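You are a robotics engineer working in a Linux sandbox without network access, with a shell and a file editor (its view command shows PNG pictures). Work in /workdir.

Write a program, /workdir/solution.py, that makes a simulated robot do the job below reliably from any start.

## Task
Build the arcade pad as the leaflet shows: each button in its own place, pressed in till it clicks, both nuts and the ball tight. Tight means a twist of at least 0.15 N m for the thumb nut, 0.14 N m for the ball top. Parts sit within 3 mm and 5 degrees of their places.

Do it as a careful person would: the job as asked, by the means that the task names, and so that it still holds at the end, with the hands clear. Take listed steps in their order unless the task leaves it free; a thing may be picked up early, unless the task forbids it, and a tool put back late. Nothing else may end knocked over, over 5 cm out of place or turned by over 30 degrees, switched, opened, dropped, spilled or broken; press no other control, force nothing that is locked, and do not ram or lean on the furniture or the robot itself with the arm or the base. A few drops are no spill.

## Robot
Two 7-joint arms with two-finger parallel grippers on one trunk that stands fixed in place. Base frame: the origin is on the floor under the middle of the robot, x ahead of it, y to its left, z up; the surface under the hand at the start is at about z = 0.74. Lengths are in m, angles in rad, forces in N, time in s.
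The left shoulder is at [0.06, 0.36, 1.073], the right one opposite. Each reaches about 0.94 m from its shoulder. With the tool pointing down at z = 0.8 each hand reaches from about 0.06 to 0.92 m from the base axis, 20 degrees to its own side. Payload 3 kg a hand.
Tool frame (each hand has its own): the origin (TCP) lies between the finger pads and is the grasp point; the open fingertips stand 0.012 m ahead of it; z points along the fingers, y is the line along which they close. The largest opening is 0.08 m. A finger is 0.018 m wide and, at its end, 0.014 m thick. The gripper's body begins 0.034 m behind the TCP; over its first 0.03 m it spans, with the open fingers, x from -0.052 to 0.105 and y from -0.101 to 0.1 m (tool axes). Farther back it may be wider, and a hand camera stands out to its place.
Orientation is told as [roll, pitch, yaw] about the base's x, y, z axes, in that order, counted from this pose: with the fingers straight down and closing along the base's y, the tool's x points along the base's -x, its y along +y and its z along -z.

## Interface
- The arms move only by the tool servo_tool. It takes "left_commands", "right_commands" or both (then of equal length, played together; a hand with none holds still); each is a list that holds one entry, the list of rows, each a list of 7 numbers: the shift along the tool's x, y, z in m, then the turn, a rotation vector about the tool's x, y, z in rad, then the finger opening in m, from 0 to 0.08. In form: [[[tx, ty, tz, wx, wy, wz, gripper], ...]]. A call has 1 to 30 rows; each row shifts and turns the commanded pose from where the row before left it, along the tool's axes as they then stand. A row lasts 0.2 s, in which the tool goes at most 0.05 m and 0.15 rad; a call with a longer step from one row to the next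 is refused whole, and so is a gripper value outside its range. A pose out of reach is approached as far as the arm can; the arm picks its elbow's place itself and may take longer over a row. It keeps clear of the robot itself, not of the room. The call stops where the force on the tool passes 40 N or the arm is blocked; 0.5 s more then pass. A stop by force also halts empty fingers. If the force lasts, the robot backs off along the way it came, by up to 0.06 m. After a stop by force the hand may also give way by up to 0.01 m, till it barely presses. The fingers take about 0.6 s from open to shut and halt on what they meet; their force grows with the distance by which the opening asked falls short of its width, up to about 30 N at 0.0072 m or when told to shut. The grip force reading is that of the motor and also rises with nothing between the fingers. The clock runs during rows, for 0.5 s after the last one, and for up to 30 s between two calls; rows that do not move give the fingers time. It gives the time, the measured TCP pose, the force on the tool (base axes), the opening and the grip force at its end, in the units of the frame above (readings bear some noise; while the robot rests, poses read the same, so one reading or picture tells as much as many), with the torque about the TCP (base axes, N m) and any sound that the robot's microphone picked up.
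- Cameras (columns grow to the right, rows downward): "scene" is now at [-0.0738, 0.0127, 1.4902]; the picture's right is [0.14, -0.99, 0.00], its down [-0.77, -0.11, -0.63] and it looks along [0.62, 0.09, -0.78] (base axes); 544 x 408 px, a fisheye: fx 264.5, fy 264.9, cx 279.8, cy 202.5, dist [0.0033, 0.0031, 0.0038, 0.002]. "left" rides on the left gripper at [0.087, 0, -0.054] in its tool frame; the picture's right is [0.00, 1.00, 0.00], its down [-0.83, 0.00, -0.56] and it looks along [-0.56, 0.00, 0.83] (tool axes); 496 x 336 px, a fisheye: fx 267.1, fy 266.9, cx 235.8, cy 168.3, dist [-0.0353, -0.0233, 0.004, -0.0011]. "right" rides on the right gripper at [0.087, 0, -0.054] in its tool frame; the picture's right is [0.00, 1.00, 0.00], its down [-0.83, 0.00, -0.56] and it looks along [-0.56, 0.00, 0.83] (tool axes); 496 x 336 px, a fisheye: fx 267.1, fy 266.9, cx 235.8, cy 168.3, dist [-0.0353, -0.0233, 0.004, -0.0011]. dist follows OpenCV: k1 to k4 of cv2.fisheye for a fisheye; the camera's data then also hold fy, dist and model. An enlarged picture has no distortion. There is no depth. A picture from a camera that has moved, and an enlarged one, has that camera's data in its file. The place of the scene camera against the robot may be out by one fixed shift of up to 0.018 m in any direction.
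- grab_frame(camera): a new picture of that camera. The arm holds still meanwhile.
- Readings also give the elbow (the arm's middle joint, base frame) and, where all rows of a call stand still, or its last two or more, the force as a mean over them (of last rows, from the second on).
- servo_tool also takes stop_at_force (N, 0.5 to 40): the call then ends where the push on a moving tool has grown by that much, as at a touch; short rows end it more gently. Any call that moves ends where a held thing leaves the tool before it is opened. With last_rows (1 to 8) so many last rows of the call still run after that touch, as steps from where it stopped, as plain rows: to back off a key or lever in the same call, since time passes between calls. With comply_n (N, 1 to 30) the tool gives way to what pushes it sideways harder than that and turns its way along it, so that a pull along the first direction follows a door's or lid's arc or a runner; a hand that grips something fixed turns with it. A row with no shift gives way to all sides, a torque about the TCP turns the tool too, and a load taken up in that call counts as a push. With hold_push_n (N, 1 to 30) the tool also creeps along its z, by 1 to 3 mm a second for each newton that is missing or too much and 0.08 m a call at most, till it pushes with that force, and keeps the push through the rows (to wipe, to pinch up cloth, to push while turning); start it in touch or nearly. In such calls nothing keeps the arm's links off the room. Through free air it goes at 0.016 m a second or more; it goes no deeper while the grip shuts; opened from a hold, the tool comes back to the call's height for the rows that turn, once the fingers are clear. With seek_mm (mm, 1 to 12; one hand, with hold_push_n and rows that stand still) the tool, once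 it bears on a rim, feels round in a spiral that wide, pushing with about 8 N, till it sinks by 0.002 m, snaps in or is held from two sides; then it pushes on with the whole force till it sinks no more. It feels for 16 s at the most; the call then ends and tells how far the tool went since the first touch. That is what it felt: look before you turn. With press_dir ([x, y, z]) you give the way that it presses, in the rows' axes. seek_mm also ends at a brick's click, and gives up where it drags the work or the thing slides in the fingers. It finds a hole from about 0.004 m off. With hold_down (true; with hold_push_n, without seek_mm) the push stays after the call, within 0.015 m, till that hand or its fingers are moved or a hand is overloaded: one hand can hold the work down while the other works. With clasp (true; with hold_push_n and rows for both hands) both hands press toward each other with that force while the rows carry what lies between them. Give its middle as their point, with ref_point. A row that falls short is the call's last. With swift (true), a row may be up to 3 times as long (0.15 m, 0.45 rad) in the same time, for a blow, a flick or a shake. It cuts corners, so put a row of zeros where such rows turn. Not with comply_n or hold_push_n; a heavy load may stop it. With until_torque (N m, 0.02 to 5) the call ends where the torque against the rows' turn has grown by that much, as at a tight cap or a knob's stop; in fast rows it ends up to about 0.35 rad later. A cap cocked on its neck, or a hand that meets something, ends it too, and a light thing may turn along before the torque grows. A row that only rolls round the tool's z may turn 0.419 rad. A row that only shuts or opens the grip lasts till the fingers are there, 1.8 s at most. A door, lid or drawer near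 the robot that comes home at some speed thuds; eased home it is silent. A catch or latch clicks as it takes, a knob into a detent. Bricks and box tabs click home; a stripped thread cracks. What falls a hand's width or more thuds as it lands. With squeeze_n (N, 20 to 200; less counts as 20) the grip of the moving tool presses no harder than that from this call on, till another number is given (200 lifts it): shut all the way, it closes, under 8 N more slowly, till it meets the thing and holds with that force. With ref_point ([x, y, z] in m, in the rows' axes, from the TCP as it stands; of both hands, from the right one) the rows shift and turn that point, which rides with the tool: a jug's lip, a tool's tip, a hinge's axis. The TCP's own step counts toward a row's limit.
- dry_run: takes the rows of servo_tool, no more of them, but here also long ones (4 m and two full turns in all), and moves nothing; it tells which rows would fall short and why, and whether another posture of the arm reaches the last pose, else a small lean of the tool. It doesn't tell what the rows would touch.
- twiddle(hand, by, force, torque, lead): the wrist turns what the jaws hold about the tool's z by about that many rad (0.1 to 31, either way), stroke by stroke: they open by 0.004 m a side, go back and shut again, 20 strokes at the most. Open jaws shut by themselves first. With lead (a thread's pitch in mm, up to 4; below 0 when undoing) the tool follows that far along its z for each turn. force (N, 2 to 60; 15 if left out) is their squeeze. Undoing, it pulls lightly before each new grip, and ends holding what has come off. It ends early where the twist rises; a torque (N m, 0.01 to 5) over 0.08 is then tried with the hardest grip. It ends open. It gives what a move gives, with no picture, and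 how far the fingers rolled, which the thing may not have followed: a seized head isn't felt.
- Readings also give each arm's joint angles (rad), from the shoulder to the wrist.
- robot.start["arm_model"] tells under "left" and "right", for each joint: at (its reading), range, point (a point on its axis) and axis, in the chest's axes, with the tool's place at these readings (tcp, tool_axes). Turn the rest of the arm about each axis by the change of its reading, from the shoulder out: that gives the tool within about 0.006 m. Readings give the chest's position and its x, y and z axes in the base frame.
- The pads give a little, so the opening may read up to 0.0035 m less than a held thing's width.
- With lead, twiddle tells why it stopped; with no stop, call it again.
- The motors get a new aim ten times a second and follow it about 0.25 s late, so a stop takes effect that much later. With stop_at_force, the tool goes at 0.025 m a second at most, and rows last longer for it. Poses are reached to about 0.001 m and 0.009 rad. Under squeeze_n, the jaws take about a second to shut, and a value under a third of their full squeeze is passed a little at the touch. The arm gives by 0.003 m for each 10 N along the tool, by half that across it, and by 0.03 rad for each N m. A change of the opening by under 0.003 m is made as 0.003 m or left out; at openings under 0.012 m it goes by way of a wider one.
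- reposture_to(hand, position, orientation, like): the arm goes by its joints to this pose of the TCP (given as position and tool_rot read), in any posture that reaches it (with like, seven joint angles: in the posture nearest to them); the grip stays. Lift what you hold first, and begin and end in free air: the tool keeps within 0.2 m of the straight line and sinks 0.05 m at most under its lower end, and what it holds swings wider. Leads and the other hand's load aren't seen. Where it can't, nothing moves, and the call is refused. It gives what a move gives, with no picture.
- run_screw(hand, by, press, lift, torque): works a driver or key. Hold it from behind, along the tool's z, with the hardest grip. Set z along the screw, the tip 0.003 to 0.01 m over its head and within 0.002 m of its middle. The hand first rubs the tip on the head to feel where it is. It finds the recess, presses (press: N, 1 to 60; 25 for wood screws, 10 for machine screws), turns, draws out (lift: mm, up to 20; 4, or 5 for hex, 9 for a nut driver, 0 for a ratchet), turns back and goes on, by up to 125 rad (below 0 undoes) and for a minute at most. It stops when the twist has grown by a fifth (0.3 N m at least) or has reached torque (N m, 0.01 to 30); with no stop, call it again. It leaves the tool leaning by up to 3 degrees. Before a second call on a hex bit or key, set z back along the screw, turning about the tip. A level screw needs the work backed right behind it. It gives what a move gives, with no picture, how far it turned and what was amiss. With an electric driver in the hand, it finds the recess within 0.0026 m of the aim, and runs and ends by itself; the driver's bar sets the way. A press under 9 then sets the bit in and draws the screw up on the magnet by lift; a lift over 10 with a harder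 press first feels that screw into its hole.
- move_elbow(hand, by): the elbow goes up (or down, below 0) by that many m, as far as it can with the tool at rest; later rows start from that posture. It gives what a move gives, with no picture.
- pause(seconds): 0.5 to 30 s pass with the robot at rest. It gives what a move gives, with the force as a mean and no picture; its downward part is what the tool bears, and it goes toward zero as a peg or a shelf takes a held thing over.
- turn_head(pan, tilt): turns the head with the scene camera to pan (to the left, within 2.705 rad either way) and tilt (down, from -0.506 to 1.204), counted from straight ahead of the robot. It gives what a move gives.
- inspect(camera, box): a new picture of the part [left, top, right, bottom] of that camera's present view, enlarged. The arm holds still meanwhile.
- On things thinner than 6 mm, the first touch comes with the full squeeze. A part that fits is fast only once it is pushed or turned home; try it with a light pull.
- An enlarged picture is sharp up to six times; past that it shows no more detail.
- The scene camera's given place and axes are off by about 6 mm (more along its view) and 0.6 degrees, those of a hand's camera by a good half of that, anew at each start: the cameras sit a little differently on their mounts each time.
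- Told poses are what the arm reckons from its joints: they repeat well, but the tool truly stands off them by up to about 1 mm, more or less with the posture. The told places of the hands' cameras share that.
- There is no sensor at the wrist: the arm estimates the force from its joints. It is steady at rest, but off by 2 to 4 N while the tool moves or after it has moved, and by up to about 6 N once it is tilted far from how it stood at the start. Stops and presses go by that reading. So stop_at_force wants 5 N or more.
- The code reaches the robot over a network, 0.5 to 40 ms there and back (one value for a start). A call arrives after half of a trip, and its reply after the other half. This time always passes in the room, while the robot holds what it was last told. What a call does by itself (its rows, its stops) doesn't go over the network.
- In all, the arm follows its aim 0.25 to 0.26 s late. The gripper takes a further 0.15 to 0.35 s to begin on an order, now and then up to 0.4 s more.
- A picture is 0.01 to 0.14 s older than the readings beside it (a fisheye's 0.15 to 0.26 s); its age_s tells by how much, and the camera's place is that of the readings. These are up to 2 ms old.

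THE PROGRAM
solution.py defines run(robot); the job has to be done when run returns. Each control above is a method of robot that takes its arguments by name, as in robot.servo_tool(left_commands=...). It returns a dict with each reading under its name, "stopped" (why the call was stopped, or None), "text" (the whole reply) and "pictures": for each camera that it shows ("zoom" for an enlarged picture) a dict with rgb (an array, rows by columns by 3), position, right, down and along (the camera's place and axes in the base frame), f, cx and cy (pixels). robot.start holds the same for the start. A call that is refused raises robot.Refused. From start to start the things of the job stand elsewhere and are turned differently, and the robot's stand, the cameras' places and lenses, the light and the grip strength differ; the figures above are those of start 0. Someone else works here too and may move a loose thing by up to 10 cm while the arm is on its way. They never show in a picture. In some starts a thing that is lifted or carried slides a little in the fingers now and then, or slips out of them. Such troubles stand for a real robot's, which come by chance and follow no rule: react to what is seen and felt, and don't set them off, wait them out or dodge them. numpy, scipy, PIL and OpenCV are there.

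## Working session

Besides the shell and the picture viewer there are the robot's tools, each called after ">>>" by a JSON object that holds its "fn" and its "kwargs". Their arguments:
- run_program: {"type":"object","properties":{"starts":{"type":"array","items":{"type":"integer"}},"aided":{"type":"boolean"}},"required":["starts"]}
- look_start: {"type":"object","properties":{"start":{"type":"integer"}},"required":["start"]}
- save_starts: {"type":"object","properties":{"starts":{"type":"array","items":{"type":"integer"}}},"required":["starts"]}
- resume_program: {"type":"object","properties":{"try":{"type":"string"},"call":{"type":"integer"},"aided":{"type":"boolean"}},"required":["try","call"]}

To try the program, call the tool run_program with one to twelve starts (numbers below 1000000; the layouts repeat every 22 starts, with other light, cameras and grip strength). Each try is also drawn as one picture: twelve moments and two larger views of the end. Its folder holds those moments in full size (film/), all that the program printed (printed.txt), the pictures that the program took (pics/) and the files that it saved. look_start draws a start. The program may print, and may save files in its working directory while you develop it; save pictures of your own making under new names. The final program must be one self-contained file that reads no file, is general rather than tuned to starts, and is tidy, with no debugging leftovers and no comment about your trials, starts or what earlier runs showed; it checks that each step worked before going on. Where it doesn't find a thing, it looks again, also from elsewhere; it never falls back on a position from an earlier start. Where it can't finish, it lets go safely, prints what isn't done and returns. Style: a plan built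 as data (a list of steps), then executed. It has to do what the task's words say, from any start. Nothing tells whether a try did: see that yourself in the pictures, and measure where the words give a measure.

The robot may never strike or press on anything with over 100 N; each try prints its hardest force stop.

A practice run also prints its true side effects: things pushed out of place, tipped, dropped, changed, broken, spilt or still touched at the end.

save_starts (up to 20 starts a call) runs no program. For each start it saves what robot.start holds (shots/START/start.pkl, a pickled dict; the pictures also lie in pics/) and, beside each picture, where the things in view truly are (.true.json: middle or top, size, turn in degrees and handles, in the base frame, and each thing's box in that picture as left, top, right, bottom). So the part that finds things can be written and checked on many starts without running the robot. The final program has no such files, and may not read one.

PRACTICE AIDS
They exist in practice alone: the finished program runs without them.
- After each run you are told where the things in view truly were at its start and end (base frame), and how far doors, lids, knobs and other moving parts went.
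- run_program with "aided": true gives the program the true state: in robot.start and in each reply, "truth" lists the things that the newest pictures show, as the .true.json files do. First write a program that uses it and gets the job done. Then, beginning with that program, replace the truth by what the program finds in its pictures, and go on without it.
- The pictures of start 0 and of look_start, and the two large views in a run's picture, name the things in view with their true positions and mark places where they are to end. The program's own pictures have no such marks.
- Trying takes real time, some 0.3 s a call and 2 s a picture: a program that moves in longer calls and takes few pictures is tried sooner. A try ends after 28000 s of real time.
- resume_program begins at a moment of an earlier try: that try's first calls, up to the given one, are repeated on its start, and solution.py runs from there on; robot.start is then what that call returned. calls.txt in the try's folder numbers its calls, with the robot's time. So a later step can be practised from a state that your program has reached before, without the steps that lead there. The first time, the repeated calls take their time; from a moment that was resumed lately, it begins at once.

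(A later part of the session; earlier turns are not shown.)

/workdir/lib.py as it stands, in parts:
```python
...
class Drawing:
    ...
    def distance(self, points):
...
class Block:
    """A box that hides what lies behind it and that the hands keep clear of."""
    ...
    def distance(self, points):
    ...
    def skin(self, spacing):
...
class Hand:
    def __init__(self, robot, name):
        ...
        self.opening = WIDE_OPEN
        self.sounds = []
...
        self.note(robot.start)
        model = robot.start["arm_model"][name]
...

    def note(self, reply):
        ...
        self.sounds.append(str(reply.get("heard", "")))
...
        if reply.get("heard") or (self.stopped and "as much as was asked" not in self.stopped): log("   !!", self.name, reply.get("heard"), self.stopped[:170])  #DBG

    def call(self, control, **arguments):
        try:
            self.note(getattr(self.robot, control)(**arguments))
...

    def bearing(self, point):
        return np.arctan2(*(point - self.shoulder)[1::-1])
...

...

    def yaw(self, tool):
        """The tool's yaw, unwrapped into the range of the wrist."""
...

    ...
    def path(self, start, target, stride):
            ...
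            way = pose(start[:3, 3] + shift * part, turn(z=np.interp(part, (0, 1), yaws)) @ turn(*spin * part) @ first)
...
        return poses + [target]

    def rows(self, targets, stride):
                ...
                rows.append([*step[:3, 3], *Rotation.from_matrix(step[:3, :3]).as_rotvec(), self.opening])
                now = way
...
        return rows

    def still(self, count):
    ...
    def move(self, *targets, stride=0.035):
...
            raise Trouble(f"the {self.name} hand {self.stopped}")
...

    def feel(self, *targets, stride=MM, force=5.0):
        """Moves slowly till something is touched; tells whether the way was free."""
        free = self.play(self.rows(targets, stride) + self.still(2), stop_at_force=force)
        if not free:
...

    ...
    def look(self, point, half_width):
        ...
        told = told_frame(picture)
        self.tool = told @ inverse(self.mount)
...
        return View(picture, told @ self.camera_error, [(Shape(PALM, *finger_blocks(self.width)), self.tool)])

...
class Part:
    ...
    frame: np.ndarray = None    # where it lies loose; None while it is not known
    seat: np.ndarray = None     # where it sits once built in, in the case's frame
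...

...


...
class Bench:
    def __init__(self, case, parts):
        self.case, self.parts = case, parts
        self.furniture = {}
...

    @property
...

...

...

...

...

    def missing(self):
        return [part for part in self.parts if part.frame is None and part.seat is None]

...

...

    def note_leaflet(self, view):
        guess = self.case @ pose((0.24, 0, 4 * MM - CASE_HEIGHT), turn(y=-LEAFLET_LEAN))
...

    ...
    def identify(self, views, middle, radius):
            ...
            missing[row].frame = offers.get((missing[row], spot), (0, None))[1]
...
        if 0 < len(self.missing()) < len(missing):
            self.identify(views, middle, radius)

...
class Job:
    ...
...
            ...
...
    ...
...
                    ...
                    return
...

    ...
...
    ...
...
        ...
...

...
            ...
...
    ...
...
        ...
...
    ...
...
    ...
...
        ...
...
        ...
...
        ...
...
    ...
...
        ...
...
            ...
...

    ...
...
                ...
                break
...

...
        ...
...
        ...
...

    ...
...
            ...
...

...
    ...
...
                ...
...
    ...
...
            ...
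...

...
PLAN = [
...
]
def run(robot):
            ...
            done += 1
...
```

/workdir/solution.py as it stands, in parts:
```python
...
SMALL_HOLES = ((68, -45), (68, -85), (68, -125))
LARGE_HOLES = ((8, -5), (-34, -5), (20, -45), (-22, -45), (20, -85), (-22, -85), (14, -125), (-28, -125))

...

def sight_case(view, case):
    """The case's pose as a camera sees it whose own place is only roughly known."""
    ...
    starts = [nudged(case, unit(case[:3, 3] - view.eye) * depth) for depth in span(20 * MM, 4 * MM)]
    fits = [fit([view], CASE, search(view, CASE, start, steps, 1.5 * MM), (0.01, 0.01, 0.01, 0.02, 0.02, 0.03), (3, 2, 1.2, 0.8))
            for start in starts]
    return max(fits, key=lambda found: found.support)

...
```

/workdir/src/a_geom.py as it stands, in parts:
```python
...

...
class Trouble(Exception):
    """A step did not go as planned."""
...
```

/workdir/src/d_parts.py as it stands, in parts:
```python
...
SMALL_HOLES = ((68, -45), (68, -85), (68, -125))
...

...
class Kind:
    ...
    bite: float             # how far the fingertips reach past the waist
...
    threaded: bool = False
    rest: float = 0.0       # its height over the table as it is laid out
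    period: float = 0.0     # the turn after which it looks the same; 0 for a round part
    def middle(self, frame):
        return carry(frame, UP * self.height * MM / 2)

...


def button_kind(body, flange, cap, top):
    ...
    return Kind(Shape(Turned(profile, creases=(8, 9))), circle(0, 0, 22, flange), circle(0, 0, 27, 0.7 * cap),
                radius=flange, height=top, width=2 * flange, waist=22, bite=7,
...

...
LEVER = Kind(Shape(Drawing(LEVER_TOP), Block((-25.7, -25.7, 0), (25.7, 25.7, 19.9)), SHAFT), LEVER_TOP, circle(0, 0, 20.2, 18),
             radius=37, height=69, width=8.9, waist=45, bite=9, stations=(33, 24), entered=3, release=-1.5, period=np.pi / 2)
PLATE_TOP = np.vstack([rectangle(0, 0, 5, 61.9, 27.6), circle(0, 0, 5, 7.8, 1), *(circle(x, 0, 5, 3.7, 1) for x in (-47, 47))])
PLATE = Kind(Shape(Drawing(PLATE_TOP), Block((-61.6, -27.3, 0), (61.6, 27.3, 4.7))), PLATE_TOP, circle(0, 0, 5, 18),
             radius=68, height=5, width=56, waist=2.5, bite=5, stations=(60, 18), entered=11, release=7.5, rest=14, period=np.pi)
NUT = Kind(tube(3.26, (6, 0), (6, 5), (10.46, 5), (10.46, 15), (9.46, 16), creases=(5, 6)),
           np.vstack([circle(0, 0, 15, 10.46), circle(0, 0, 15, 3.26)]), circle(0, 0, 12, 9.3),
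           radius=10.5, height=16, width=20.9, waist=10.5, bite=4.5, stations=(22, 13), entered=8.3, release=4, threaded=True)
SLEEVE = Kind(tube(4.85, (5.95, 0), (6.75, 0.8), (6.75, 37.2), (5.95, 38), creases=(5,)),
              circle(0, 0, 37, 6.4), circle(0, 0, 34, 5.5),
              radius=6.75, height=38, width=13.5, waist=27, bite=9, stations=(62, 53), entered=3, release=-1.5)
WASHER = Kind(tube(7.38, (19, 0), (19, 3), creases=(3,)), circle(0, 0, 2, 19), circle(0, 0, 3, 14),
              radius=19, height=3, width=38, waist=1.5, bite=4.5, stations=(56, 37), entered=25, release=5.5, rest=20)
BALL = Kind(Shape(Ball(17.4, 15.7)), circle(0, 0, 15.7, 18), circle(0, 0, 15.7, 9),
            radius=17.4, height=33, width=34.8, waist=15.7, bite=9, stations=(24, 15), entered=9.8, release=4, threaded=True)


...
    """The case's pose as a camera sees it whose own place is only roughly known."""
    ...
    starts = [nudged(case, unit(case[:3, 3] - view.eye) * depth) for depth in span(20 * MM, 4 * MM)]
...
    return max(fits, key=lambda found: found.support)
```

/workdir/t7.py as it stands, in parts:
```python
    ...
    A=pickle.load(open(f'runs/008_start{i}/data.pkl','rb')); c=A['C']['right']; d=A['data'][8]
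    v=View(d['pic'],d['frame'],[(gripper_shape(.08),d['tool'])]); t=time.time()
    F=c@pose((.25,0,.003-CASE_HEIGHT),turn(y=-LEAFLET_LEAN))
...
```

```bash
cd /workdir; ls -la src; python3 - <<'E'
import re
p='src/d_parts.py'; s=open(p).read()
s=s.replace('''    entry: float            # its height over its seat as it has to be lined up
    release: float          # its height over its seat as it is let go
    threaded: bool = False
''','''    stations: tuple         # the heights over its seat at which it is lined up on the way down
    entered: float          # the height under which it is in
    release: float          # the height down to which it is guided
    threaded: bool = False
''')
s=s.replace("waist=22, bite=7, entry=20, release=13)","waist=22, bite=7,\n                stations=(33, 24), entered=16, release=13)")
s=s.replace("waist=45, bite=9, entry=20.2, release=0, period","waist=45, bite=9, stations=(33, 24), entered=3, release=-1.5, period")
s=s.replace("bite=5, entry=14, release=7.5,","bite=5, stations=(60, 18), entered=11, release=7.5,")
s=s.replace("bite=5.5, entry=9, release=7,","bite=4.5, stations=(22, 13), entered=8.3, release=4,")
s=s.replace("bite=9, entry=49, release=0)","bite=9, stations=(62, 53), entered=3, release=-1.5)")
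s=s.replace("bite=4.5, entry=33, release=5.5,","bite=4.5, stations=(56, 37), entered=25, release=5.5,")
s=s.replace("bite=9, entry=10.5, release=8,","bite=9, stations=(24, 15), entered=9.8, release=4,")
s=s.replace('''        return carry(frame, UP * self.height * MM / 2)
''','''        return carry(frame, UP * self.height * MM / 2)

    def turns(self):
        """The turns about its axis that leave it looking the same."""
        return [upright(0, 0, 0, yaw) for yaw in np.arange(0, 6.28, self.period or np.pi / 12)]
''')
open(p,'w').write(s)

p='src/e_hand.py'; s=open(p).read()
s=s.replace('''        self.sounds = []
''','''        self.sounds = []
        self.load = None    # the part in the fingers
        self.hold = None    # its pose in the tool frame
''')
s=s.replace('''        self.note(getattr(self.robot, control)(**arguments))
''','''        try:
            self.note(getattr(self.robot, control)(**arguments))
        except self.robot.Refused as refusal:
            raise Trouble(f"{control} was refused: {refusal}") from None
''')
s=s.replace('''    def yaw(self, tool):''','''    def drawn_in(self, tool):
        """The pose, brought back toward the shoulder if it is out of reach."""
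        return nudged(tool, unit((self.shoulder - tool[:3, 3]) * (1, 1, 0)) * max(0, 4 * MM - self.spare_reach(tool)))

    def yaw(self, tool):''')
s=s.replace('''            inward = unit((self.shoulder - way[:3, 3]) * (1, 1, 0))
            poses.append(nudged(way, inward * max(0, -self.spare_reach(way))))
''','''            poses.append(self.drawn_in(way) if self.spare_reach(way) < 0 else way)
''')
s=s.replace('''                now = way
        return rows
''','''                now = way
            rows += self.still(1)
        return rows
''')
s=s.replace('''        if not self.play(self.rows(targets, stride) + self.still(3)):
            raise Trouble(f"the {self.name} hand {self.stopped}")
''','''        if not self.play(self.rows(targets, stride) + self.still(2)):
            raise Trouble(f"the {self.name} hand {self.stopped}")
        miss = difference(targets[-1], self.tool)
        if norm(miss[:3]) > 3 * MM or norm(miss[3:]) > 0.03: log("   short", self.name, miss * 1000, self.reply["text"][:300])  #DBG
        if norm(miss[:3]) > 8 * MM or norm(miss[3:]) > 0.08:
            raise Trouble(f"the {self.name} hand fell short")
''')
s=s.replace('''        free = self.play(self.rows(targets, stride) + self.still(2), stop_at_force=force)''','''        free = self.play(self.rows(targets, stride) + self.still(2), stop_at_force=force)''')
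s=s.replace('''        self.tool = told @ inverse(self.mount)
''','''        self.tool = told @ inverse(self.mount)
        SHOT[0] += 1  #DBG
''')
open(p,'w').write(s)
p='src/a_geom.py'; s=open(p).read()
s=s.replace('''class Trouble(Exception):''','''SHOT = [0, 0.0]  #DBG
np.set_printoptions(suppress=True, linewidth=200, precision=2)  #DBG
def log(*words): print(f"[{SHOT[1]:.0f}s #{SHOT[0]}]", *(round(float(w), 2) if isinstance(w, (float, np.floating)) else w for w in words), flush=True)  #DBG
class Trouble(Exception):''')
open(p,'w').write(s)
p='src/e_hand.py'; s=open(p).read()
s=s.replace("        self.reply = reply  #DBG","        self.reply = reply; SHOT[1] = reply.get('clock', 0)  #DBG")
open(p,'w').write(s)
p='src/f_bench.py'; s=open(p).read()
s=s.replace("        if len(missing)>15: self.scores=np.array(scores)\n","        if len(missing)>15: self.scores=np.array(scores)  #DBG\n")
s=s.replace('''    def missing(self):''','''    def built(self, but=None):
        return [(part.kind.shape, self.case @ part.seat) for part in self.parts if part.seat is not None and part is not but]

    def screens(self, but=None):
        """All that stands on the table, as (shape, pose) pairs."""
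        return self.fixtures + self.built(but) + [(part.kind.shape, part.frame) for part in self.loose(but)]

    def obstacles(self, but=None):
        return [(TABLE, self.case), *self.screens(but)]

    def missing(self):''')
open(p,'w').write(s)
E
cat > src/g_plan.py <<'E'
# ---------------------------------------------------------------- choosing hands, grasps and ways

HOVER = 60 * MM
LEANS = (0, -0.1, 0.1, -0.2, 0.2, 0.3)
STEEP_LEANS = (*LEANS, -0.3, -0.45, 0.45, 0.6)
RELAY_EFFORT = 1.0


@dataclass
class Transfer:
    """One way to take a part from one pose to another."""
    effort: float
    hand: Hand = None
    part: Part = None
    hold: np.ndarray = None
    source: np.ndarray = None
    turn: np.ndarray = None     # of the part at its goal
    spot: np.ndarray = None     # the goal, if that is a place on the table


def easiest(transfers):
    return min([Transfer(np.inf), *transfers], key=lambda transfer: transfer.effort)


def gaps(points, obstacles):
    """The least distance of the points from each obstacle; exact for those that are near."""
    middle = points.mean(0)
    extent = norm(points - middle).max() + 0.05
    local = [(shape, inverse(frame)) for shape, frame in obstacles]
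    return np.array([shape.distance(carry(back, points)).min() for shape, back in local
                     if shape.distance(carry(back, middle[None]))[0] < extent] + [0.05])


def strain(hand, tool, opening, obstacles, rise):
    """How awkward a pose is to come down to from `rise` above; infinite where it is impossible."""
    spare = min(hand.spare_reach(tool), hand.spare_reach(raised(tool, rise)))
    swing = hand.yaw(tool) - hand.bearing(tool[:3, 3])
    if spare < 4 * MM or not -1.8 < swing < 3.35:
        return np.inf
    room = gaps(hand.skin(tool, opening), obstacles)
    if room.min() < 0.5 * MM:
        return np.inf
    return 3 * np.exp(-room / (4 * MM)).sum() + np.exp(-spare / (20 * MM)) + 0.08 * abs(swing)


def opening_for(kind, seated=False):
    return min(WIDE_OPEN, (kind.width + (5 if seated else 14)) * MM)


def best_turn(hand, kind, hold, frame, obstacles, seated=False):
    """The effort and the turn with which the hand best meets a part in this pose."""
    low, rise = (kind.release * MM, max(HOVER, kind.stations[0] * MM)) if seated else (0, HOVER)
    options = [(strain(hand, raised(frame @ spin @ inverse(hold), low), opening_for(kind, seated), obstacles, rise), spin)
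               for spin in kind.turns()]
    return min(options, key=lambda option: option[0])


def holds(kind, leans):
    """Leans of the tool with the poses that they give the part in the tool frame."""
    for yaw, lean in product(np.arange(6) * np.pi / 12 if kind is LEVER else [0.0], leans):
        yield lean, inverse(tool_pose(UP * kind.waist * MM, yaw, lean) @ pose((0, 0, kind.bite * MM - FINGERTIP)))


def plan_transfer(hands, bench, part, start, goal, seated):
    kind, obstacles = part.kind, bench.obstacles(part)
    leans = STEEP_LEANS if not seated else (0,) if kind.threaded else LEANS
    best = Transfer(np.inf)
    for (lean, hold), hand in product(holds(kind, leans), hands):
        effort = (4 if seated else 2) * abs(lean)
        if effort < best.effort:
            taking, first = best_turn(hand, kind, hold, start, obstacles)
            if effort + taking < best.effort:
                putting, last = best_turn(hand, kind, hold, goal, obstacles, seated)
                option = Transfer(effort + taking + putting, hand, part, hold, start @ first, last, None if seated else goal)
                best = easiest([best, option])
    return best


def free_spots(bench, part, appeal, count):
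    """Roomy places on the table, some way apart, ranked also by the appeal of their positions."""
    low, high = bench.area
    points = np.array([(x, y, bench.table + 10 * MM) for x, y in product(*map(np.arange, low, high, (0.01, 0.01)))])
    room = np.min([shape.distance(carry(inverse(frame), points)) for shape, frame in bench.screens(part)], axis=0)
    room -= part.kind.radius * MM
    merit = np.where(room > 15 * MM, np.minimum(room, 50 * MM) + [appeal(point) for point in points], -np.inf)
    spots = []
    while len(spots) < count and merit.max() > -np.inf:
        best = points[merit.argmax()]
        spots.append(upright(*best[:2], bench.table))
        merit[norm(points - best) < 50 * MM] = -np.inf
    return spots


def plan_delivery(hands, bench, part, seat):
    """The first transfer of the easiest way to the seat: straight there, or by a place on the table."""
    direct = plan_transfer(hands, bench, part, part.frame, seat, True)
    if direct.effort < 2 * RELAY_EFFORT or (part.kind.rest and direct.effort < np.inf):
        return direct
    options = [direct]
    for spot in free_spots(bench, part, lambda point: -0.5 * max(0.7, *(norm(point - hand.shoulder) for hand in hands)), 3):
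        first = plan_transfer(hands, bench, part, part.frame, spot, False)
        if first.effort < np.inf:
            first.effort += RELAY_EFFORT + plan_transfer(hands, bench, part, spot, seat, True).effort
            options.append(first)
    return easiest(options)


def plan_route(hand, target, obstacles):
    """Up, across and down, at the lowest height at which the hand and its load are clear."""
    load = np.zeros((0, 3))
    if hand.load:
        radius = hand.load.kind.radius
        load = carry(hand.hold, Block((-radius, -radius, 0), (radius, radius, 0)).skin(10 * MM))
    opening = max(hand.width, hand.opening)
    lowest = min(hand.tool[2, 3], target[2, 3])
    for height in lowest + np.arange(0, 0.3, 0.015):
        ends = [hand.drawn_in(raised(end, max(0, height - end[2, 3]))) for end in (hand.tool, target)]
        ways = [ends[0], *hand.path(*ends, 0.025)]
        if all(gaps(np.vstack([hand.skin(way, opening), carry(way, load)]), obstacles).min() > 18 * MM for way in ways):
            break
    return [*ends, target]


E
cat > src/h_job.py <<'E'
# ---------------------------------------------------------------- the work

TABLE_HEIGHT = 0.74
SURVEY = ((0.16, 0.04, 0.3), (-0.07, 0.04, 0.4), (-0.07, 0.36, 0.4), (0.15, 0.34, 0.4))
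SECOND_SURVEY = ((0.05, 0.2, 0.2), (-0.15, 0.2, 0.3), (0.0, 0.52, 0.3), (0.2, 0.2, 0.1))
CASE_SLACK = (3 * MM, 3 * MM, 2 * MM, 0.003, 0.003, 0.01)
TIGHTENING_TORQUE = 0.25
THREAD_PITCH = 1.0
ATTEMPTS = 6


@dataclass
class Step:
    name: str
    kind: Kind
    colour: str
    place: tuple            # x, y and z of the seat in the case's frame, mm
    fasten: object = None   # the method of Job that makes it fast


class Job:
    def __init__(self, robot, plan):
        self.hands = [Hand(robot, "right"), Hand(robot, "left")]
        self.bench = Bench(None, [Part(step.name, step.kind, step.colour) for step in plan])
        self.hand = self.hands[0]

    # ---- moving about

    def travel(self, hand, target):
        if hand is not self.hand:
            self.travel(self.hand, self.hand.home)
            self.hand = hand
        hand.move(*plan_route(hand, target, self.bench.obstacles() if self.bench.case is not None else []))

    def view_of(self, hand, point, distance, half_width, yaw=0.0, lean=0.3):
        self.travel(hand, hand.aimed_at(point, distance, yaw, lean))
        return hand.look(point, half_width)

    def nearest_hand(self, point):
        return min(self.hands, key=lambda hand: norm(point - hand.shoulder))

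    # ---- finding things

    def prepare(self):
        """Finds the case, sets both cameras right on it, and finds the parts."""
        bench, views, heights = self.bench, [], []
        self.hands[1].move(self.hands[1].home)
        self.find_case(self.hand)
        for hand in self.hands:
            self.travel(hand, hand.aimed_at(bench.case[:3, 3], 0.265))
            bench.case = hand.calibrate(bench.case)
            heights.append(bench.case[2, 3])
            log("calibrated", hand.name, bench.case[:3, 3] * 1000, hand.camera_error[:3, 3] * 1000)  #DBG
            views += self.survey(hand, SURVEY)
        bench.case = upright(*bench.case[:2, 3], np.mean(heights), heading(bench.case))
        bench.note_leaflet(self.view_of(self.hand, carry(bench.case, (0.33, 0, 0.05)), 0.42, 0.3, lean=-0.45))
        self.take_stock(views)
        bench.note_layout(views)

    def find_case(self, hand):
        level = TABLE_HEIGHT + CASE_HEIGHT
        for y, yaws in product((0.05, 0.2, -0.1), (span(0.2, 0.02), span(np.pi, 0.02))):
            point = np.array([0.68, y, level])
            view = self.view_of(hand, point, 0.36, 0.3, lean=0.2)
            for _, guess in Plan(view, point, 0.4, 3 * MM).scan(CASE_FACE.rows, yaws, 2):
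                found = sight_case(view, guess, self.bench.built_on)
                log("case?", found.frame[:3, 3] * 1000, heading(found.frame), found.support)  #DBG
                if found.support > 0.65:
                    self.bench.place_case(found.frame)
                    return
        raise Trouble("the case is not to be seen")

    def survey(self, hand, stations):
        return [self.view_of(hand, carry(self.bench.case, (x, y * hand.side, -CASE_HEIGHT)), 0.32, 0.3, lean=lean)
                for x, y, lean in stations]

    def take_stock(self, views):
        """Finds the missing parts in these views of the whole table, or else in further ones."""
        self.bench.identify(views, self.bench.case[:3, 3], 0.62)
        if self.bench.missing():
            log("missing", [part.name for part in self.bench.missing()])  #DBG
            views += [view for hand in self.hands for view in self.survey(hand, SECOND_SURVEY)]
            self.bench.identify(views, self.bench.case[:3, 3], 0.62)

    def look_for(self, part):
        """Finds a part again, first round the place where it was last seen."""
        bench = self.bench
        if part.last_seen is not None:
            near = np.r_[part.last_seen[:2], bench.table]
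            hand = self.nearest_hand(near)
            views = [self.view_of(hand, near, 0.28, 0.2, hand.bearing(near) + swing, 0.25) for swing in (0, 1.5)]
            bench.identify(views, near, 0.2)
        if part.frame is None:
            for other in bench.loose():
                other.lose(other.frame)
            self.take_stock([view for hand in self.hands for view in self.survey(hand, SURVEY)])
        if part.frame is None:
            raise Trouble(f"the {part.name} is not to be seen")
        log("found again", part.name, part.frame[:3, 3] * 1000, part.last_seen)  #DBG

    def see_case(self, hand, point, screens=()):
        """The case's pose as the hand's camera sees it from where it is."""
        bench = self.bench
        view, screens = hand.look(point, 0.13), [*bench.built(), *screens]
        found = fit([view], CASE, bench.case, CASE_SLACK, (2, 1.2, 0.8, 0.5), screens)
        if found.support < 0.6:
            steps = [(*shift, 0, 0, yaw) for shift in plane_steps(12 * MM, MM) for yaw in span(0.04, 0.008)]
            guess = search(view, CASE, bench.case, steps, MM, screens)
            found = max(found, fit([view], CASE, guess, CASE_SLACK, (2, 1.2, 0.8, 0.5), screens), key=lambda f: f.support)
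        log("   case", difference(found.frame, bench.case) * 1000, found.support, found.count)  #DBG
        if found.support < 0.45:
            self.find_case(hand)
            raise Trouble("the case has moved")
        bench.place_case(found.frame)
        return found.frame

    def see_load(self, hand):
        """Measures how the held part sits in the fingers; gives its pose."""
        kind = hand.load.kind
        view = hand.look(kind.middle(hand.tool @ hand.hold), (max(kind.radius, kind.height / 2) + 12) * MM)
        expected, spin, screens = hand.tool @ hand.hold, 0.05 if kind.period else 0, self.bench.built()
        found = fit([view], kind.shape, expected, (2 * MM, 2 * MM, MM, 0.004, 0.004, spin), (1.5, 1, 0.6, 0.4), screens)
        log("   load", difference(found.frame, expected) * 1000, found.support, found.count)  #DBG
        if found.support < 0.8:
            sway = 0 if kind is BALL else 0.05
            across, hinge, along = hand.tool[:3, :3].T
            steps = [(*(across * x + along * z), *hinge * angle)
                     for x, z, angle in product(span(8 * MM, MM), span(10 * MM, MM), span(6, 1) * sway)]
            slid = fit([view], kind.shape, search(view, kind.shape, expected, steps, MM, screens),
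                       (2 * MM, 2 * MM, 2 * MM, sway, sway, spin), (1.5, 1, 0.6, 0.4), screens)
            log("   slid?", difference(slid.frame, expected) * 1000, slid.support)  #DBG
            found = slid if slid.support > found.support + 0.08 else found
        if found.support < 0.45:
            raise Trouble(f"the {hand.load.name} does not sit right in the fingers")
        hand.hold = inverse(hand.tool) @ found.frame
        return found.frame

    def see_seated(self, hand, part, seat):
        """The part's pose relative to its seat, or None where it is not there."""
        kind = part.kind
        frame = self.see_case(hand, carry(self.bench.case, seat[:3, 3]), [(kind.shape, self.bench.case @ seat)]) @ seat
        view = hand.look(kind.middle(frame), (max(kind.radius, kind.height / 2) + 12) * MM)
        screens = [(CASE_BODY, frame @ inverse(seat)), *self.bench.built(part)] if kind is not LEVER else []
        guess = search(view, kind.shape, frame, [UP * z * MM for z in np.arange(-1, kind.entered + 1, 0.5)], MM, screens)
        slack = (0.5 * MM, 0.5 * MM, 2 * MM, 0.004, 0.004, 0.02 if kind.period else 0)
        found = fit([view], kind.shape, guess, slack, (1.5, 1, 0.6, 0.4), screens)
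        log("   seated", part.name, difference(found.frame, frame) * 1000, found.support, found.count)  #DBG
        return inverse(frame) @ found.frame if found.support > 0.5 else None

    # ---- handling

    def pick_up(self, transfer):
        hand, part, kind, bench = transfer.hand, transfer.part, transfer.part.kind, self.bench
        hand.opening = opening_for(kind)
        self.travel(hand, raised(transfer.source @ inverse(transfer.hold), HOVER))
        view = hand.look(kind.middle(transfer.source), (max(kind.radius, kind.height / 2) + 15) * MM)
        frame = settle([view], kind, transfer.source, bench.screens(part))
        part.lose(frame)
        rating = likeness([view], kind, part.colour, frame, bench.screens())
        log("   pick", difference(frame, transfer.source) * 1000, rating)  #DBG
        if rating < RECOGNISED:
            raise Trouble(f"the {part.name} has been moved")
        tool = frame @ inverse(transfer.hold)
        hand.move(raised(tool, HOVER - 15 * MM), stride=5 * MM)
        if not hand.feel(tool, stride=4 * MM, force=8):
            raise Trouble(f"something is in the way at the {part.name}")
        hold = inverse(hand.tool) @ frame
        hand.grip(0)
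        log("   grip", hand.width * 1000, difference(hand.tool, tool) * 1000)  #DBG
        if not -4.5 < hand.width / MM - kind.width < 1.5:
            raise Trouble(f"the {part.name} is not between the fingers")
        hand.load, hand.hold = part, nudged(hold, (0, -carry(hold, UP * kind.waist * MM)[1], 0))
        if kind is PLATE and frame[2, 3] > bench.table + 5 * MM:
            bench.furniture[RACK] = frame
        hand.move(raised(tool, HOVER), stride=0.012)

    def let_go(self, hand, seated=False):
        hand.grip(opening_for(hand.load.kind, seated))
        hand.load = None
        hand.move(raised(hand.tool, HOVER), stride=0.012)

    def put_down(self, hand, spot):
        part = hand.load
        self.travel(hand, raised(spot @ inverse(hand.hold), 30 * MM))
        self.see_load(hand)
        hand.feel(raised(spot @ inverse(hand.hold), -3 * MM), stride=2 * MM, force=6)
        frame = hand.tool @ hand.hold
        log("   down", difference(frame, spot) * 1000)  #DBG
        self.let_go(hand)
        part.frame = upright(*frame[:2, 3], self.bench.table, heading(frame))

    def put_aside(self, hand):
        """Sets the held part down on the table, as near by as there is room."""
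        bench, part = self.bench, hand.load
        options = [(*best_turn(hand, part.kind, hand.hold, spot, bench.obstacles()), spot)
                   for spot in free_spots(bench, part, lambda point: -0.2 * norm(point - hand.tool[:3, 3]), 12)]
        effort, spin, spot = min(options, key=lambda option: option[0], default=(np.inf, None, None))
        if effort == np.inf:
            raise Trouble(f"there is no room to put the {part.name} down")
        self.put_down(hand, spot @ spin)

    def put_in(self, hand, seat):
        """Lines the held part up over its seat and guides it in."""
        bench, kind = self.bench, hand.load.kind

        def tool_at(case, height):
            return raised(case @ seat, height * MM) @ inverse(hand.hold)

        def measure():
            frame = self.see_load(hand)
            case = self.see_case(hand, carry(bench.case, seat[:3, 3]), [(kind.shape, frame)])
            log("   off", difference(frame, case @ seat) * 1000)  #DBG
            return case

        self.travel(hand, tool_at(bench.case, kind.stations[0]))
        for _ in range(4):
            case = measure()
            if kind.threaded and tilt(tool_at(case, 0) @ pose(rotation=FINGERS_DOWN)) > 0.04:
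                break
            hand.feel(tool_at(case, kind.stations[0] - 3), tool_at(case, kind.stations[1]), stride=3 * MM, force=8)
            case = measure()
            hand.feel(tool_at(case, kind.stations[1] - 2), tool_at(case, kind.release))
            height = (hand.tool @ hand.hold - case @ seat)[2, 3] / MM
            log("   in", height, hand.force)  #DBG
            if height < kind.entered:
                return
            hand.move(tool_at(case, kind.stations[0]), stride=5 * MM)
        raise Trouble(f"the {hand.load.name} does not go in")

    # ---- fastening

    def leave(self, hand, part, seat):
        if hand.load:
            self.let_go(hand, seated=True)

    def screw_tight(self, hand, part, seat):
        for _ in range(10):
            hand.call("twiddle", hand=hand.name, by=31, force=25, torque=TIGHTENING_TORQUE, lead=THREAD_PITCH)
            height = (hand.tool @ hand.hold - self.bench.case @ seat)[2, 3] / MM
            log("   twiddle", height, hand.width * 1000, hand.yaw(hand.tool), hand.reply["text"][:200].replace("\n", "|"))  #DBG
            if hand.stopped:
                break
        tight = "torque asked" in hand.stopped
        self.let_go(hand)
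        if not tight:
            raise Trouble(f"the {part.name} does not get tight")

    def click_in(self, hand, part, seat):
        hand.sounds.clear()
        self.leave(hand, part, seat)
        if self.see_seated(hand, part, seat) is None:
            raise Trouble(f"the {part.name} is not in its hole")
        hand.opening = 0
        top = carry(self.bench.case @ seat, UP * part.kind.height * MM)
        touch = pose(top - hand.tool[:3, 2] * FINGERTIP, hand.tool[:3, :3])
        hand.grip(0)
        hand.move(raised(touch, 10 * MM), stride=0.012)
        for force in (27, 36):
            if "snap" not in "".join(hand.sounds):
                hand.feel(raised(touch, -25 * MM), stride=2 * MM, force=force)
                log("   press", difference(hand.tool, touch)[:3] * 1000, hand.force)  #DBG
                hand.move(raised(touch, 10 * MM), stride=0.012)
        hand.move(raised(touch, HOVER - 15 * MM), stride=0.012)
        if "snap" not in "".join(hand.sounds):
            raise Trouble(f"the {part.name} does not click")

    # ---- the steps

    def deliver(self, step, seat):
        """Brings a part for this step into its seat; gives the hand that still holds it."""
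        bench = self.bench
        for _ in range(3):
            fitting = [part for part in bench.parts if part.name == step.name and part.seat is None]
            if all(part.frame is None for part in fitting):
                self.look_for(fitting[0])
            transfer = easiest(plan_delivery(self.hands, bench, part, bench.case @ seat) for part in fitting if part.frame is not None)
            if transfer.part is None:
                break
            log(step.name, transfer.hand.name, "effort", transfer.effort, "lean", tilt(transfer.hold @ pose(rotation=FINGERS_DOWN)), "from", transfer.source[:2, 3], "relay" if transfer.spot is not None else "")  #DBG
            self.pick_up(transfer)
            if transfer.spot is None:
                self.put_in(transfer.hand, seat @ transfer.turn)
                return transfer.hand
            self.put_down(transfer.hand, transfer.spot @ transfer.turn)
        raise Trouble(f"no hand can bring the {step.name} to its place")

    def recover(self):
        """Frees the working hand after a mishap and finds what has got lost."""
        hand = self.hand
        hand.play(hand.still(3))
        if hand.load and hand.width < (hand.load.kind.width - 5) * MM:
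            hand.load.lose(hand.tool)
            hand.load = None
        if hand.load:
            hand.move(hand.drawn_in(raised(hand.tool, HOVER)), stride=0.012)
            self.put_aside(hand)
        else:
            hand.grip(hand.width + 14 * MM)
            hand.move(hand.drawn_in(raised(hand.tool, HOVER)), stride=0.012)
        for part in self.bench.missing():
            if part.frame is None:
                self.look_for(part)

    def carry_out(self, step):
        seat = pose(np.array(step.place) * MM)
        for attempt in range(ATTEMPTS):
            try:
                if attempt:
                    self.recover()
                hand = self.deliver(step, seat)
                part = hand.load
                (step.fasten or Job.leave)(self, hand, part, seat)
                offset = self.see_seated(hand, part, seat)
                if offset is None or norm(offset[:3, 3]) > 2 * MM:
                    raise Trouble(f"the {part.name} does not sit in its place")
                part.seat = seat
                return
            except Trouble as trouble:
                reason = trouble
                log("TROUBLE", trouble)  #DBG
        raise reason

    def withdraw(self):
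        """Leaves both hands empty and clear of the work."""
        for action in (lambda: self.hand.load and self.put_aside(self.hand), lambda: self.travel(self.hand, self.hand.home)):
            try:
                action()
            except Trouble as trouble:
                print("While withdrawing:", trouble)


# ---------------------------------------------------------------- the leaflet

PLAN = [
    Step("lever unit", LEVER, "grey", (*LEVER_AT, -20.2)),
    Step("lever plate", PLATE, "grey", (*LEVER_AT, 0)),
    *(Step("thumb nut", NUT, "brass", (*stud, 5), Job.screw_tight) for stud in STUDS),
    *(Step(f"small {colour} button", SMALL_BUTTON, colour, (*hole, -20), Job.click_in)
      for colour, hole in zip(("white", "white", "orange"), SMALL_HOLES)),
    *(Step(f"large {colour} button", LARGE_BUTTON, colour, (*hole, -20), Job.click_in)
      for colour, hole in zip(("red", "red", "yellow", "yellow", "green", "green", "blue", "blue"), LARGE_HOLES)),
    Step("shaft sleeve", SLEEVE, "red", (*LEVER_AT, 0)),
    Step("dust washer", WASHER, "black", (*LEVER_AT, 5)),
    Step("ball top", BALL, "red", (*LEVER_AT, 38.4), Job.screw_tight),
]


def run(robot):
    job, done = Job(robot, PLAN), 0
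    try:
        job.prepare()
        for step in PLAN:
            job.carry_out(step)
            done += 1
        print("The arcade pad is built.")
    except Trouble as trouble:
        print(f"Stopped, as {trouble}. Not done:", ", ".join(step.name for step in PLAN[done:]))
    job.withdraw()
E
python3 - <<'E'
p='/workdir/src/d_parts.py'; s=open(p).read()
s=s.replace("LARGE_HOLES = ((8, -5), (-34, -5), (20, -45), (-22, -45), (20, -85), (-22, -85), (14, -125), (-28, -125))","LARGE_HOLES = ((-34, -5), (8, -5), (-22, -45), (20, -45), (-22, -85), (20, -85), (-28, -125), (14, -125))")
s=s.replace('''def sight_case(view, case):''','''def sight_case(view, case, built_on=lambda case: ()):''')
s=s.replace('''    fits = [fit([view], CASE, search(view, CASE, start, steps, 1.5 * MM), (0.01, 0.01, 0.01, 0.02, 0.02, 0.03), (3, 2, 1.2, 0.8))
            for start in starts]
''','''    guesses = [search(view, CASE, start, steps, 1.5 * MM, built_on(start)) for start in starts]
    fits = [fit([view], CASE, guess, (0.01, 0.01, 0.01, 0.02, 0.02, 0.03), (3, 2, 1.2, 0.8), built_on(guess)) for guess in guesses]
''')
open(p,'w').write(s)
p='/workdir/src/f_bench.py'; s=open(p).read()
s=s.replace('''    seat: np.ndarray = None     # where it sits once built in, in the case's frame
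''','''    seat: np.ndarray = None     # where it sits once built in, in the case's frame
    last_seen: np.ndarray = None

    def lose(self, frame):
        self.frame, self.last_seen = None, frame[:3, 3]
''')
s=s.replace('''        self.furniture = {}
''','''        self.furniture = {}
        self.area = None    # the corners of the part of the table on which the kit was laid out
''')
s=s.replace('''    def built(self, but=None):
        return [(part.kind.shape, self.case @ part.seat) for part in self.parts if part.seat is not None and part is not but]
''','''    def built_on(self, case, but=None):
        return [(part.kind.shape, case @ part.seat) for part in self.parts if part.seat is not None and part is not but]

    def built(self, but=None):
        return self.built_on(self.case, but)
''')
s=s.replace('''    def note_leaflet(self, view):''','''    def place_case(self, frame):
        """Notes where the case stands now; its height is known better from before."""
        self.case = upright(*frame[:2, 3], (frame if self.case is None else self.case)[2, 3], heading(frame))

    def note_layout(self, views):
        places = [self.case[:2, 3], *(part.frame[:2, 3] for part in self.loose())]
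        self.area = np.min(places, axis=0), np.max(places, axis=0)
        for part in self.loose():
            if part.kind is WASHER:
                self.note_stand(views, part.frame)

    def note_leaflet(self, view):''')
open(p,'w').write(s)
E
cat > final.sh <<'E'
cd /workdir; sh build.sh; grep -v '#DBG' lib.py > solution.py
E
cat > t11.py <<'E'
from util import *
import time,sys
W=pickle.load(open('worlds.pkl','rb'))
def job_for(i):
    class R0: start=pickle.load(open(f'/workdir/shots/{i}/start.pkl','rb'))
    J=Job(R0,PLAN); B=J.bench; w=W[i]; B.case=upright(*w['case'][:3,3],heading(w['case'])); B.furniture={LEAFLET:w['leaflet'],STAND:w['stand']}
    for p,F in zip(B.parts,w['frames']): p.frame=upright(*F[:2,3],B.table+p.kind.rest*MM,heading(F))
    P=[p.frame[:2,3] for p in B.parts]; B.area=np.min(P,0),np.max(P,0)
    return J
if __name__=='__main__':
  for i in map(int,sys.argv[1:]):
    J=job_for(i); B=J.bench; t=time.time(); out=[]
    for st in PLAN:
        seat=pose(np.array(st.place)*MM); s=''
        for _ in range(3):
            tr=easiest(plan_delivery(J.hands,B,p,B.case@seat) for p in B.parts if p.name==st.name and p.seat is None)
            if tr.part is None: s+='FAIL'; break
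            z=(tr.source@inverse(tr.hold)); lean=np.arcsin(z[2,0])
            s+=f'{tr.hand.name[0]}{tr.effort:.1f}'+(f'/{lean:.1f}' if abs(lean)>.01 else '')
            if tr.spot is None: break
            tr.part.frame=tr.spot@tr.turn; s+='>'
        if tr.part:
            if st.kind is PLATE: B.furniture[RACK]=tr.part.frame
            tr.part.frame=None; tr.part.seat=seat
        out.append(s)
    print(i,round(time.time()-t),' '.join(out),flush=True)
E
sed -i 's/gripper_shape(.08)/Shape(PALM,*finger_blocks(.08))/' util.py; sh build.sh; (OMP_NUM_THREADS=1 python3 t11.py 0 1 2 3 4 5 & OMP_NUM_THREADS=1 python3 t11.py 6 7 8 9 10; wait)
```

```text
total 60
drwxr-xr-x 2 agent agent  4096 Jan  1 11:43 .
drwxr-xr-x 7 agent agent  4096 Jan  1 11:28 ..
-rw-r--r-- 1 agent agent  2265 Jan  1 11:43 a_geom.py
-rw-r--r-- 1 agent agent  7102 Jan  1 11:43 b_shapes.py
-rw-r--r-- 1 agent agent 11450 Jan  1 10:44 c_view.py
-rw-r--r-- 1 agent agent  5597 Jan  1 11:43 d_parts.py
-rw-r--r-- 1 agent agent  9144 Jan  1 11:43 e_hand.py
-rw-r--r-- 1 agent agent  6254 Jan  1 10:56 f_bench.py
6 87 l0.2 l2.8 l1.2 l1.3 r0.6 r0.6 r0.6 r0.6 r0.7 r0.7 l1.3 r0.6 r2.2 r0.6 r3.3/-0.1 l1.2 l2.9 l0.9
0 147 l0.1 l4.0 l1.2 l1.3 l0.6 r0.8 r0.7 r0.5 r2.2/-0.2 r0.7 l1.3 r0.6 r2.2 r0.6 l4.7/0.2 l2.3/-0.1 l2.9 l0.6
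7 129 l0.1 l2.7 l1.2 l1.2 r0.5 r0.7 r0.9 r0.5 r0.8 r0.8 r4.1/-0.5>r1.3 r0.6 r2.2 r0.6 r2.1 l1.3 l2.9 l1.1
1 166 l0.1 l2.8 l1.2 l1.9 r0.6 r0.7 r0.6 r0.5 r0.8 r0.7 r3.0/-0.2 r0.6 r6.2/0.6>r2.1 r0.6 r5.6/0.2 l1.3 l2.9 l0.6
8 125 l2.8/-0.4>l0.1 l2.9 l1.2 l1.3 l0.7 r1.2 r0.7 r0.5 r4.0/-0.5>l0.7 r0.7 r1.4 r0.6 l2.1 r0.7 r2.4 l1.3 l2.9 l0.9
2 58 l0.1 l2.8 l1.2 l1.7 r1.1 r0.9 r0.7 r0.5 r0.8 r0.7 r1.4 r0.6 FAIL r0.6 r3.1/0.2 l1.2 l2.9 l0.7
9 118 l0.1 l2.8 l1.2 l1.2 l0.5 r1.0 r0.8 r0.5 l0.7 r0.8 r2.5/-0.1 r0.6 l2.1 r0.6 r2.1 l1.2 l2.9 l0.9
3 125 l0.1 FAIL l1.0 l1.0 l0.7 r3.5/-0.3>l1.1 r2.1/-0.1 r0.8 r1.8/-0.1 r1.0 r4.8/0.6>l1.2 r0.7 l2.2 r0.6 r2.2 l1.5 l1.5 l0.7
10 84 l0.1 FAIL l0.9 l1.0 r1.8>l0.5 FAIL l0.6 l0.5 l0.7 r0.8 l1.7 r0.7 r2.2 r0.6 r2.2 l1.2 l1.4 l0.7
4 80 l0.1 l2.8 l1.3 l5.1/-0.2>l1.2 l0.7 l0.9 r2.2>l1.1 l0.6 l0.8 l0.7 r2.4>l1.2 l0.8 r3.4/-0.1 r0.6 FAIL l1.3 l2.9 l4.8/0.1>l0.6
Still running in the background as job /tmp/bash_jobs.1000/20c9f68f239a (pid 3385).
```

```bash
cd /workdir; cat /tmp/bash_jobs.1000/20c9f68f239a/rc; tail -2 /tmp/bash_jobs.1000/20c9f68f239a/stdout; ls src; wc -l lib.py
```

```text
0
4 80 l0.1 l2.8 l1.3 l5.1/-0.2>l1.2 l0.7 l0.9 r2.2>l1.1 l0.6 l0.8 l0.7 r2.4>l1.2 l0.8 r3.4/-0.1 r0.6 FAIL l1.3 l2.9 l4.8/0.1>l0.6
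5 120 l0.1 l2.7 l1.2 l1.2 r0.5 r0.6 r2.5/-0.2 r0.5 r4.0/0.5>l0.6 r0.7 r1.3 r0.7 r2.6 r0.6 r2.1 l1.2 l2.9 l4.7/-0.2>l0.7
a_geom.py
b_shapes.py
c_view.py
d_parts.py
e_hand.py
f_bench.py
g_plan.py
h_job.py
1434 lib.py
```

```bash
cd /workdir; cat > t12.py <<'E'
from t11 import *
def why(i,idx,leans=STEEP_LEANS,top=4):
    J=job_for(i); B=J.bench; p=B.parts[idx]
    for q in B.parts[:min(idx,4)]:
        if idx>3 or q.kind is LEVER: q.frame=None
    obs=B.obstacles(p); names=['table','case','leaflet','stand']+[q.name for q in B.loose(p)]
    print(i,p.name,'at',(carry(inverse(B.case),p.frame[:3,3])*1000).round(),'yaw',round(heading(p.frame),2),'leaflet',(carry(inverse(B.case),B.furniture[LEAFLET][:3,3])*1000).round(),round(heading(B.furniture[LEAFLET]),2))
    R=[]
    for (lean,hold),h,sp in product(holds(p.kind,leans),J.hands,p.kind.turns()):
        T=p.frame@sp@inverse(hold); spare=min(h.spare_reach(T),h.spare_reach(raised(T,HOVER))); sw=h.yaw(T)-h.bearing(T[:3,3])
        if spare<.004 or not -1.8<sw<3.35: continue
        P=h.skin(T,opening_for(p.kind)); D=[s.distance(carry(inverse(f),P)) for s,f in obs]; g=[d.min() for d in D]; k=int(np.argmin(g))
        R.append((g[k],h.name,lean,round(sw,2),round(spare*1000),names[k],(carry(inverse(T),P[D[k].argmin()])*1000).round()))
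    for r in sorted(R,key=lambda r:-r[0])[:top]: print('   ',round(r[0]*1000,1),*r[1:])
if __name__=='__main__':
    why(2,12); why(3,1); why(10,1); why(10,4); why(4,14)
    L=(0,-.1,.1,-.2,.2,.3,-.3,-.45,.45,.6,-.6,.75,-.75,.9)
    why(2,12,L); why(10,4,L); why(4,14,L)
E
python3 t12.py
```

```text
2 large green button at [ 213. -193.  -51.] yaw 0.0 leaflet [251.  84. -47.] 0.05
3 lever plate at [-36. 216. -37.] yaw 0.17 leaflet [ 237. -122.  -46.] 0.09
    -5.3 left 0.3 0.2 116 case [ 11. -62. -16.]
    -5.3 left -0.3 3.35 116 case [-11.  62. -16.]
    -5.7 left -0.2 3.35 138 case [-11.  62. -16.]
    -5.7 left 0.2 0.2 138 case [ 11. -62. -16.]
10 lever plate at [ 10. 210. -37.] yaw 3.09 leaflet [238.  99. -47.] 0.22
    -11.3 left 0.3 3.05 232 case [  2.  62. -16.]
    -11.3 left -0.3 -0.09 232 case [ -2. -62. -16.]
    -11.3 left 0.45 3.05 248 case [  7.  62. -16.]
    -11.3 left -0.45 -0.09 248 case [ -7. -62. -16.]
10 small white button at [ 226. -209.  -51.] yaw 0.0 leaflet [238.  99. -47.] 0.22
4 large blue button at [153. -73. -51.] yaw -0.0 leaflet [237.  97. -48.] -0.2
    -7.1 left 0.45 2.67 14 case [-52.  26. -45.]
    -7.1 left 0.45 2.93 20 case [-52.  17. -45.]
    -7.1 left 0.45 3.2 21 case [-52.   0. -45.]
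    -10.0 left 0.6 2.41 15 case [-52.  35. -53.]
2 large green button at [ 213. -193.  -51.] yaw 0.0 leaflet [251.  84. -47.] 0.05
    -4.4 right 0.75 3.19 7 large blue button [-52. -35. -45.]
    -4.7 right 0.75 2.93 6 large blue button [-52. -26. -45.]
    -8.7 right 0.9 2.93 8 large blue button [-52. -26. -45.]
    -9.1 right 0.9 3.19 8 large blue button [-52. -35. -45.]
10 small white button at [ 226. -209.  -51.] yaw 0.0 leaflet [238.  99. -47.] 0.22
    10.7 right 0.75 3.03 5 table [-9. 21. 12.]
    10.7 right 0.75 3.3 4 table [-9. 21. 12.]
    8.5 right 0.9 3.3 6 large green button [ -85.  -29. -130.]
    5.4 right 0.9 3.03 6 large green button [ -90.    0. -130.]
4 large blue button at [153. -73. -51.] yaw -0.0 leaflet [237.  97. -48.] -0.2
    -7.1 left 0.45 2.67 14 case [-52.  26. -45.]
    -7.1 left 0.45 2.93 20 case [-52.  17. -45.]
    -7.1 left 0.45 3.2 21 case [-52.   0. -45.]
    -10.0 left 0.6 2.41 15 case [-52.  35. -53.]
```

```bash
cd /workdir; cat > t13.py <<'E'
from t11 import *
R=[]
for i in range(11):
    J=job_for(i); B=J.bench
    for p in B.parts:
        P=carry(p.frame,UP*p.kind.waist*MM); d=min(norm(P-h.shoulder) for h in J.hands)
        R.append((round(d,3),i,p.name,(carry(inverse(B.case),P)*1000).round(),P[:2].round(3)))
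for r in sorted(R,key=lambda r:-r[0])[:14]: print(*r)
h=J.hands[0]; print(h.arm_length,h.wrist_back,h.wrist_aside,h.shoulder)
for i in range(11):
    s=pickle.load(open(f'/workdir/shots/{i}/start.pkl','rb')); print(i,s['chest position'],np.array(s['arm_model']['right']['point'])[0],end=' | ')
E
python3 t13.py; ls runs/010_start0/pics | head -20; ls runs/012_start0/pics | head; ls runs/010_start0
```

```text
0.943 10 small white button [ 226. -209.  -29.] [ 0.89  -0.039]
0.94 2 large green button [ 213. -193.  -29.] [ 0.928 -0.174]
0.934 3 large yellow button [ 220. -378.  -29.] [ 0.935 -0.259]
0.933 1 large green button [ 269. -280.  -29.] [ 0.934 -0.26 ]
0.922 8 large red button [ 235. -261.  -29.] [ 0.899 -0.14 ]
0.913 8 lever unit [253. 356.  -6.] [0.918 0.476]
0.911 5 large red button [178. -33. -29.] [ 0.843 -0.014]
0.907 7 large yellow button [ 228. -156.  -29.] [ 0.893 -0.185]
0.906 4 large blue button [153. -73. -29.] [0.87  0.096]
0.894 3 small white button [ 154. -257.  -29.] [ 0.868 -0.137]
0.888 0 large blue button [161. -34. -29.] [0.826 0.037]
0.888 1 large yellow button [ 206. -196.  -29.] [ 0.871 -0.176]
0.888 5 ball top [223. 312. -36.] [0.889 0.331]
0.886 5 small orange button [ 191. -140.  -29.] [ 0.855 -0.122]
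0.7193159444811668 0.20699752999999999 0.08809241503139816 [ 0.06  -0.36   1.073]
0 [0.0, 0.0, 1.073] [ 0.06 -0.36  0.  ] | 1 [0.0002, 0.0002, 1.0728] [ 0.06 -0.36  0.  ] | 2 [-0.0, -0.0001, 1.0729] [ 0.06 -0.36  0.  ] | 3 [0.0, 0.0, 1.073] [ 0.06 -0.36  0.  ] | 4 [0.0, 0.0, 1.0729] [ 0.06 -0.36  0.  ] | 5 [-0.0001, -0.0001, 1.0729] [ 0.06 -0.36  0.  ] | 6 [0.0001, -0.0, 1.0732] [ 0.06 -0.36  0.  ] | 7 [-0.0002, -0.0, 1.0731] [ 0.06 -0.36  0.  ] | 8 [-0.0001, 0.0, 1.0731] [ 0.06 -0.36  0.  ] | 9 [-0.0001, -0.0001, 1.0731] [ 0.06 -0.36  0.  ] | 10 [-0.0, -0.0001, 1.0729] [ 0.06 -0.36  0.  ] | 000_left.json
000_left.png
000_right.json
000_right.png
000_scene.json
000_scene.png
004_zoom.json
004_zoom.png
006_zoom.json
006_zoom.png
009_zoom.json
009_zoom.png
012_zoom.json
012_zoom.png
015_zoom.json
015_zoom.png
019_zoom.json
019_zoom.png
022_zoom.json
022_zoom.png
107_zoom.json
107_zoom.png
111_zoom.json
111_zoom.png
115_zoom.json
115_zoom.png
118_zoom.json
118_zoom.png
124_zoom.json
124_zoom.png
cache.pkl
calls.txt
film
film.png
pics
printed.txt
sheet.png
solution.py
```

```bash
cd /workdir; cat > t14.py <<'E'
from t11 import *
ims=[]
for i in (10,3,0):
    V,c=survey(i); P=W[i]['frames'][1][:3,3]
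    best=sorted([v for v in V[:8] if v.sees(P[None])[0]],key=lambda v:norm(v.eye-P))[:2]
    for v in best:
        u=v.project(P); h=int(0.1/v.pixel_size(P)); M=np.array([[1,0,h-u[0]],[0,1,h-u[1]]],np.float32)
        ims.append(cv2.resize(cv2.warpAffine(np.ascontiguousarray(v.rgb),M,(2*h,2*h)),(330,330))[::-1,::-1])
sheet(ims,3)
E
python3 t14.py
```

```text
(no output)
```

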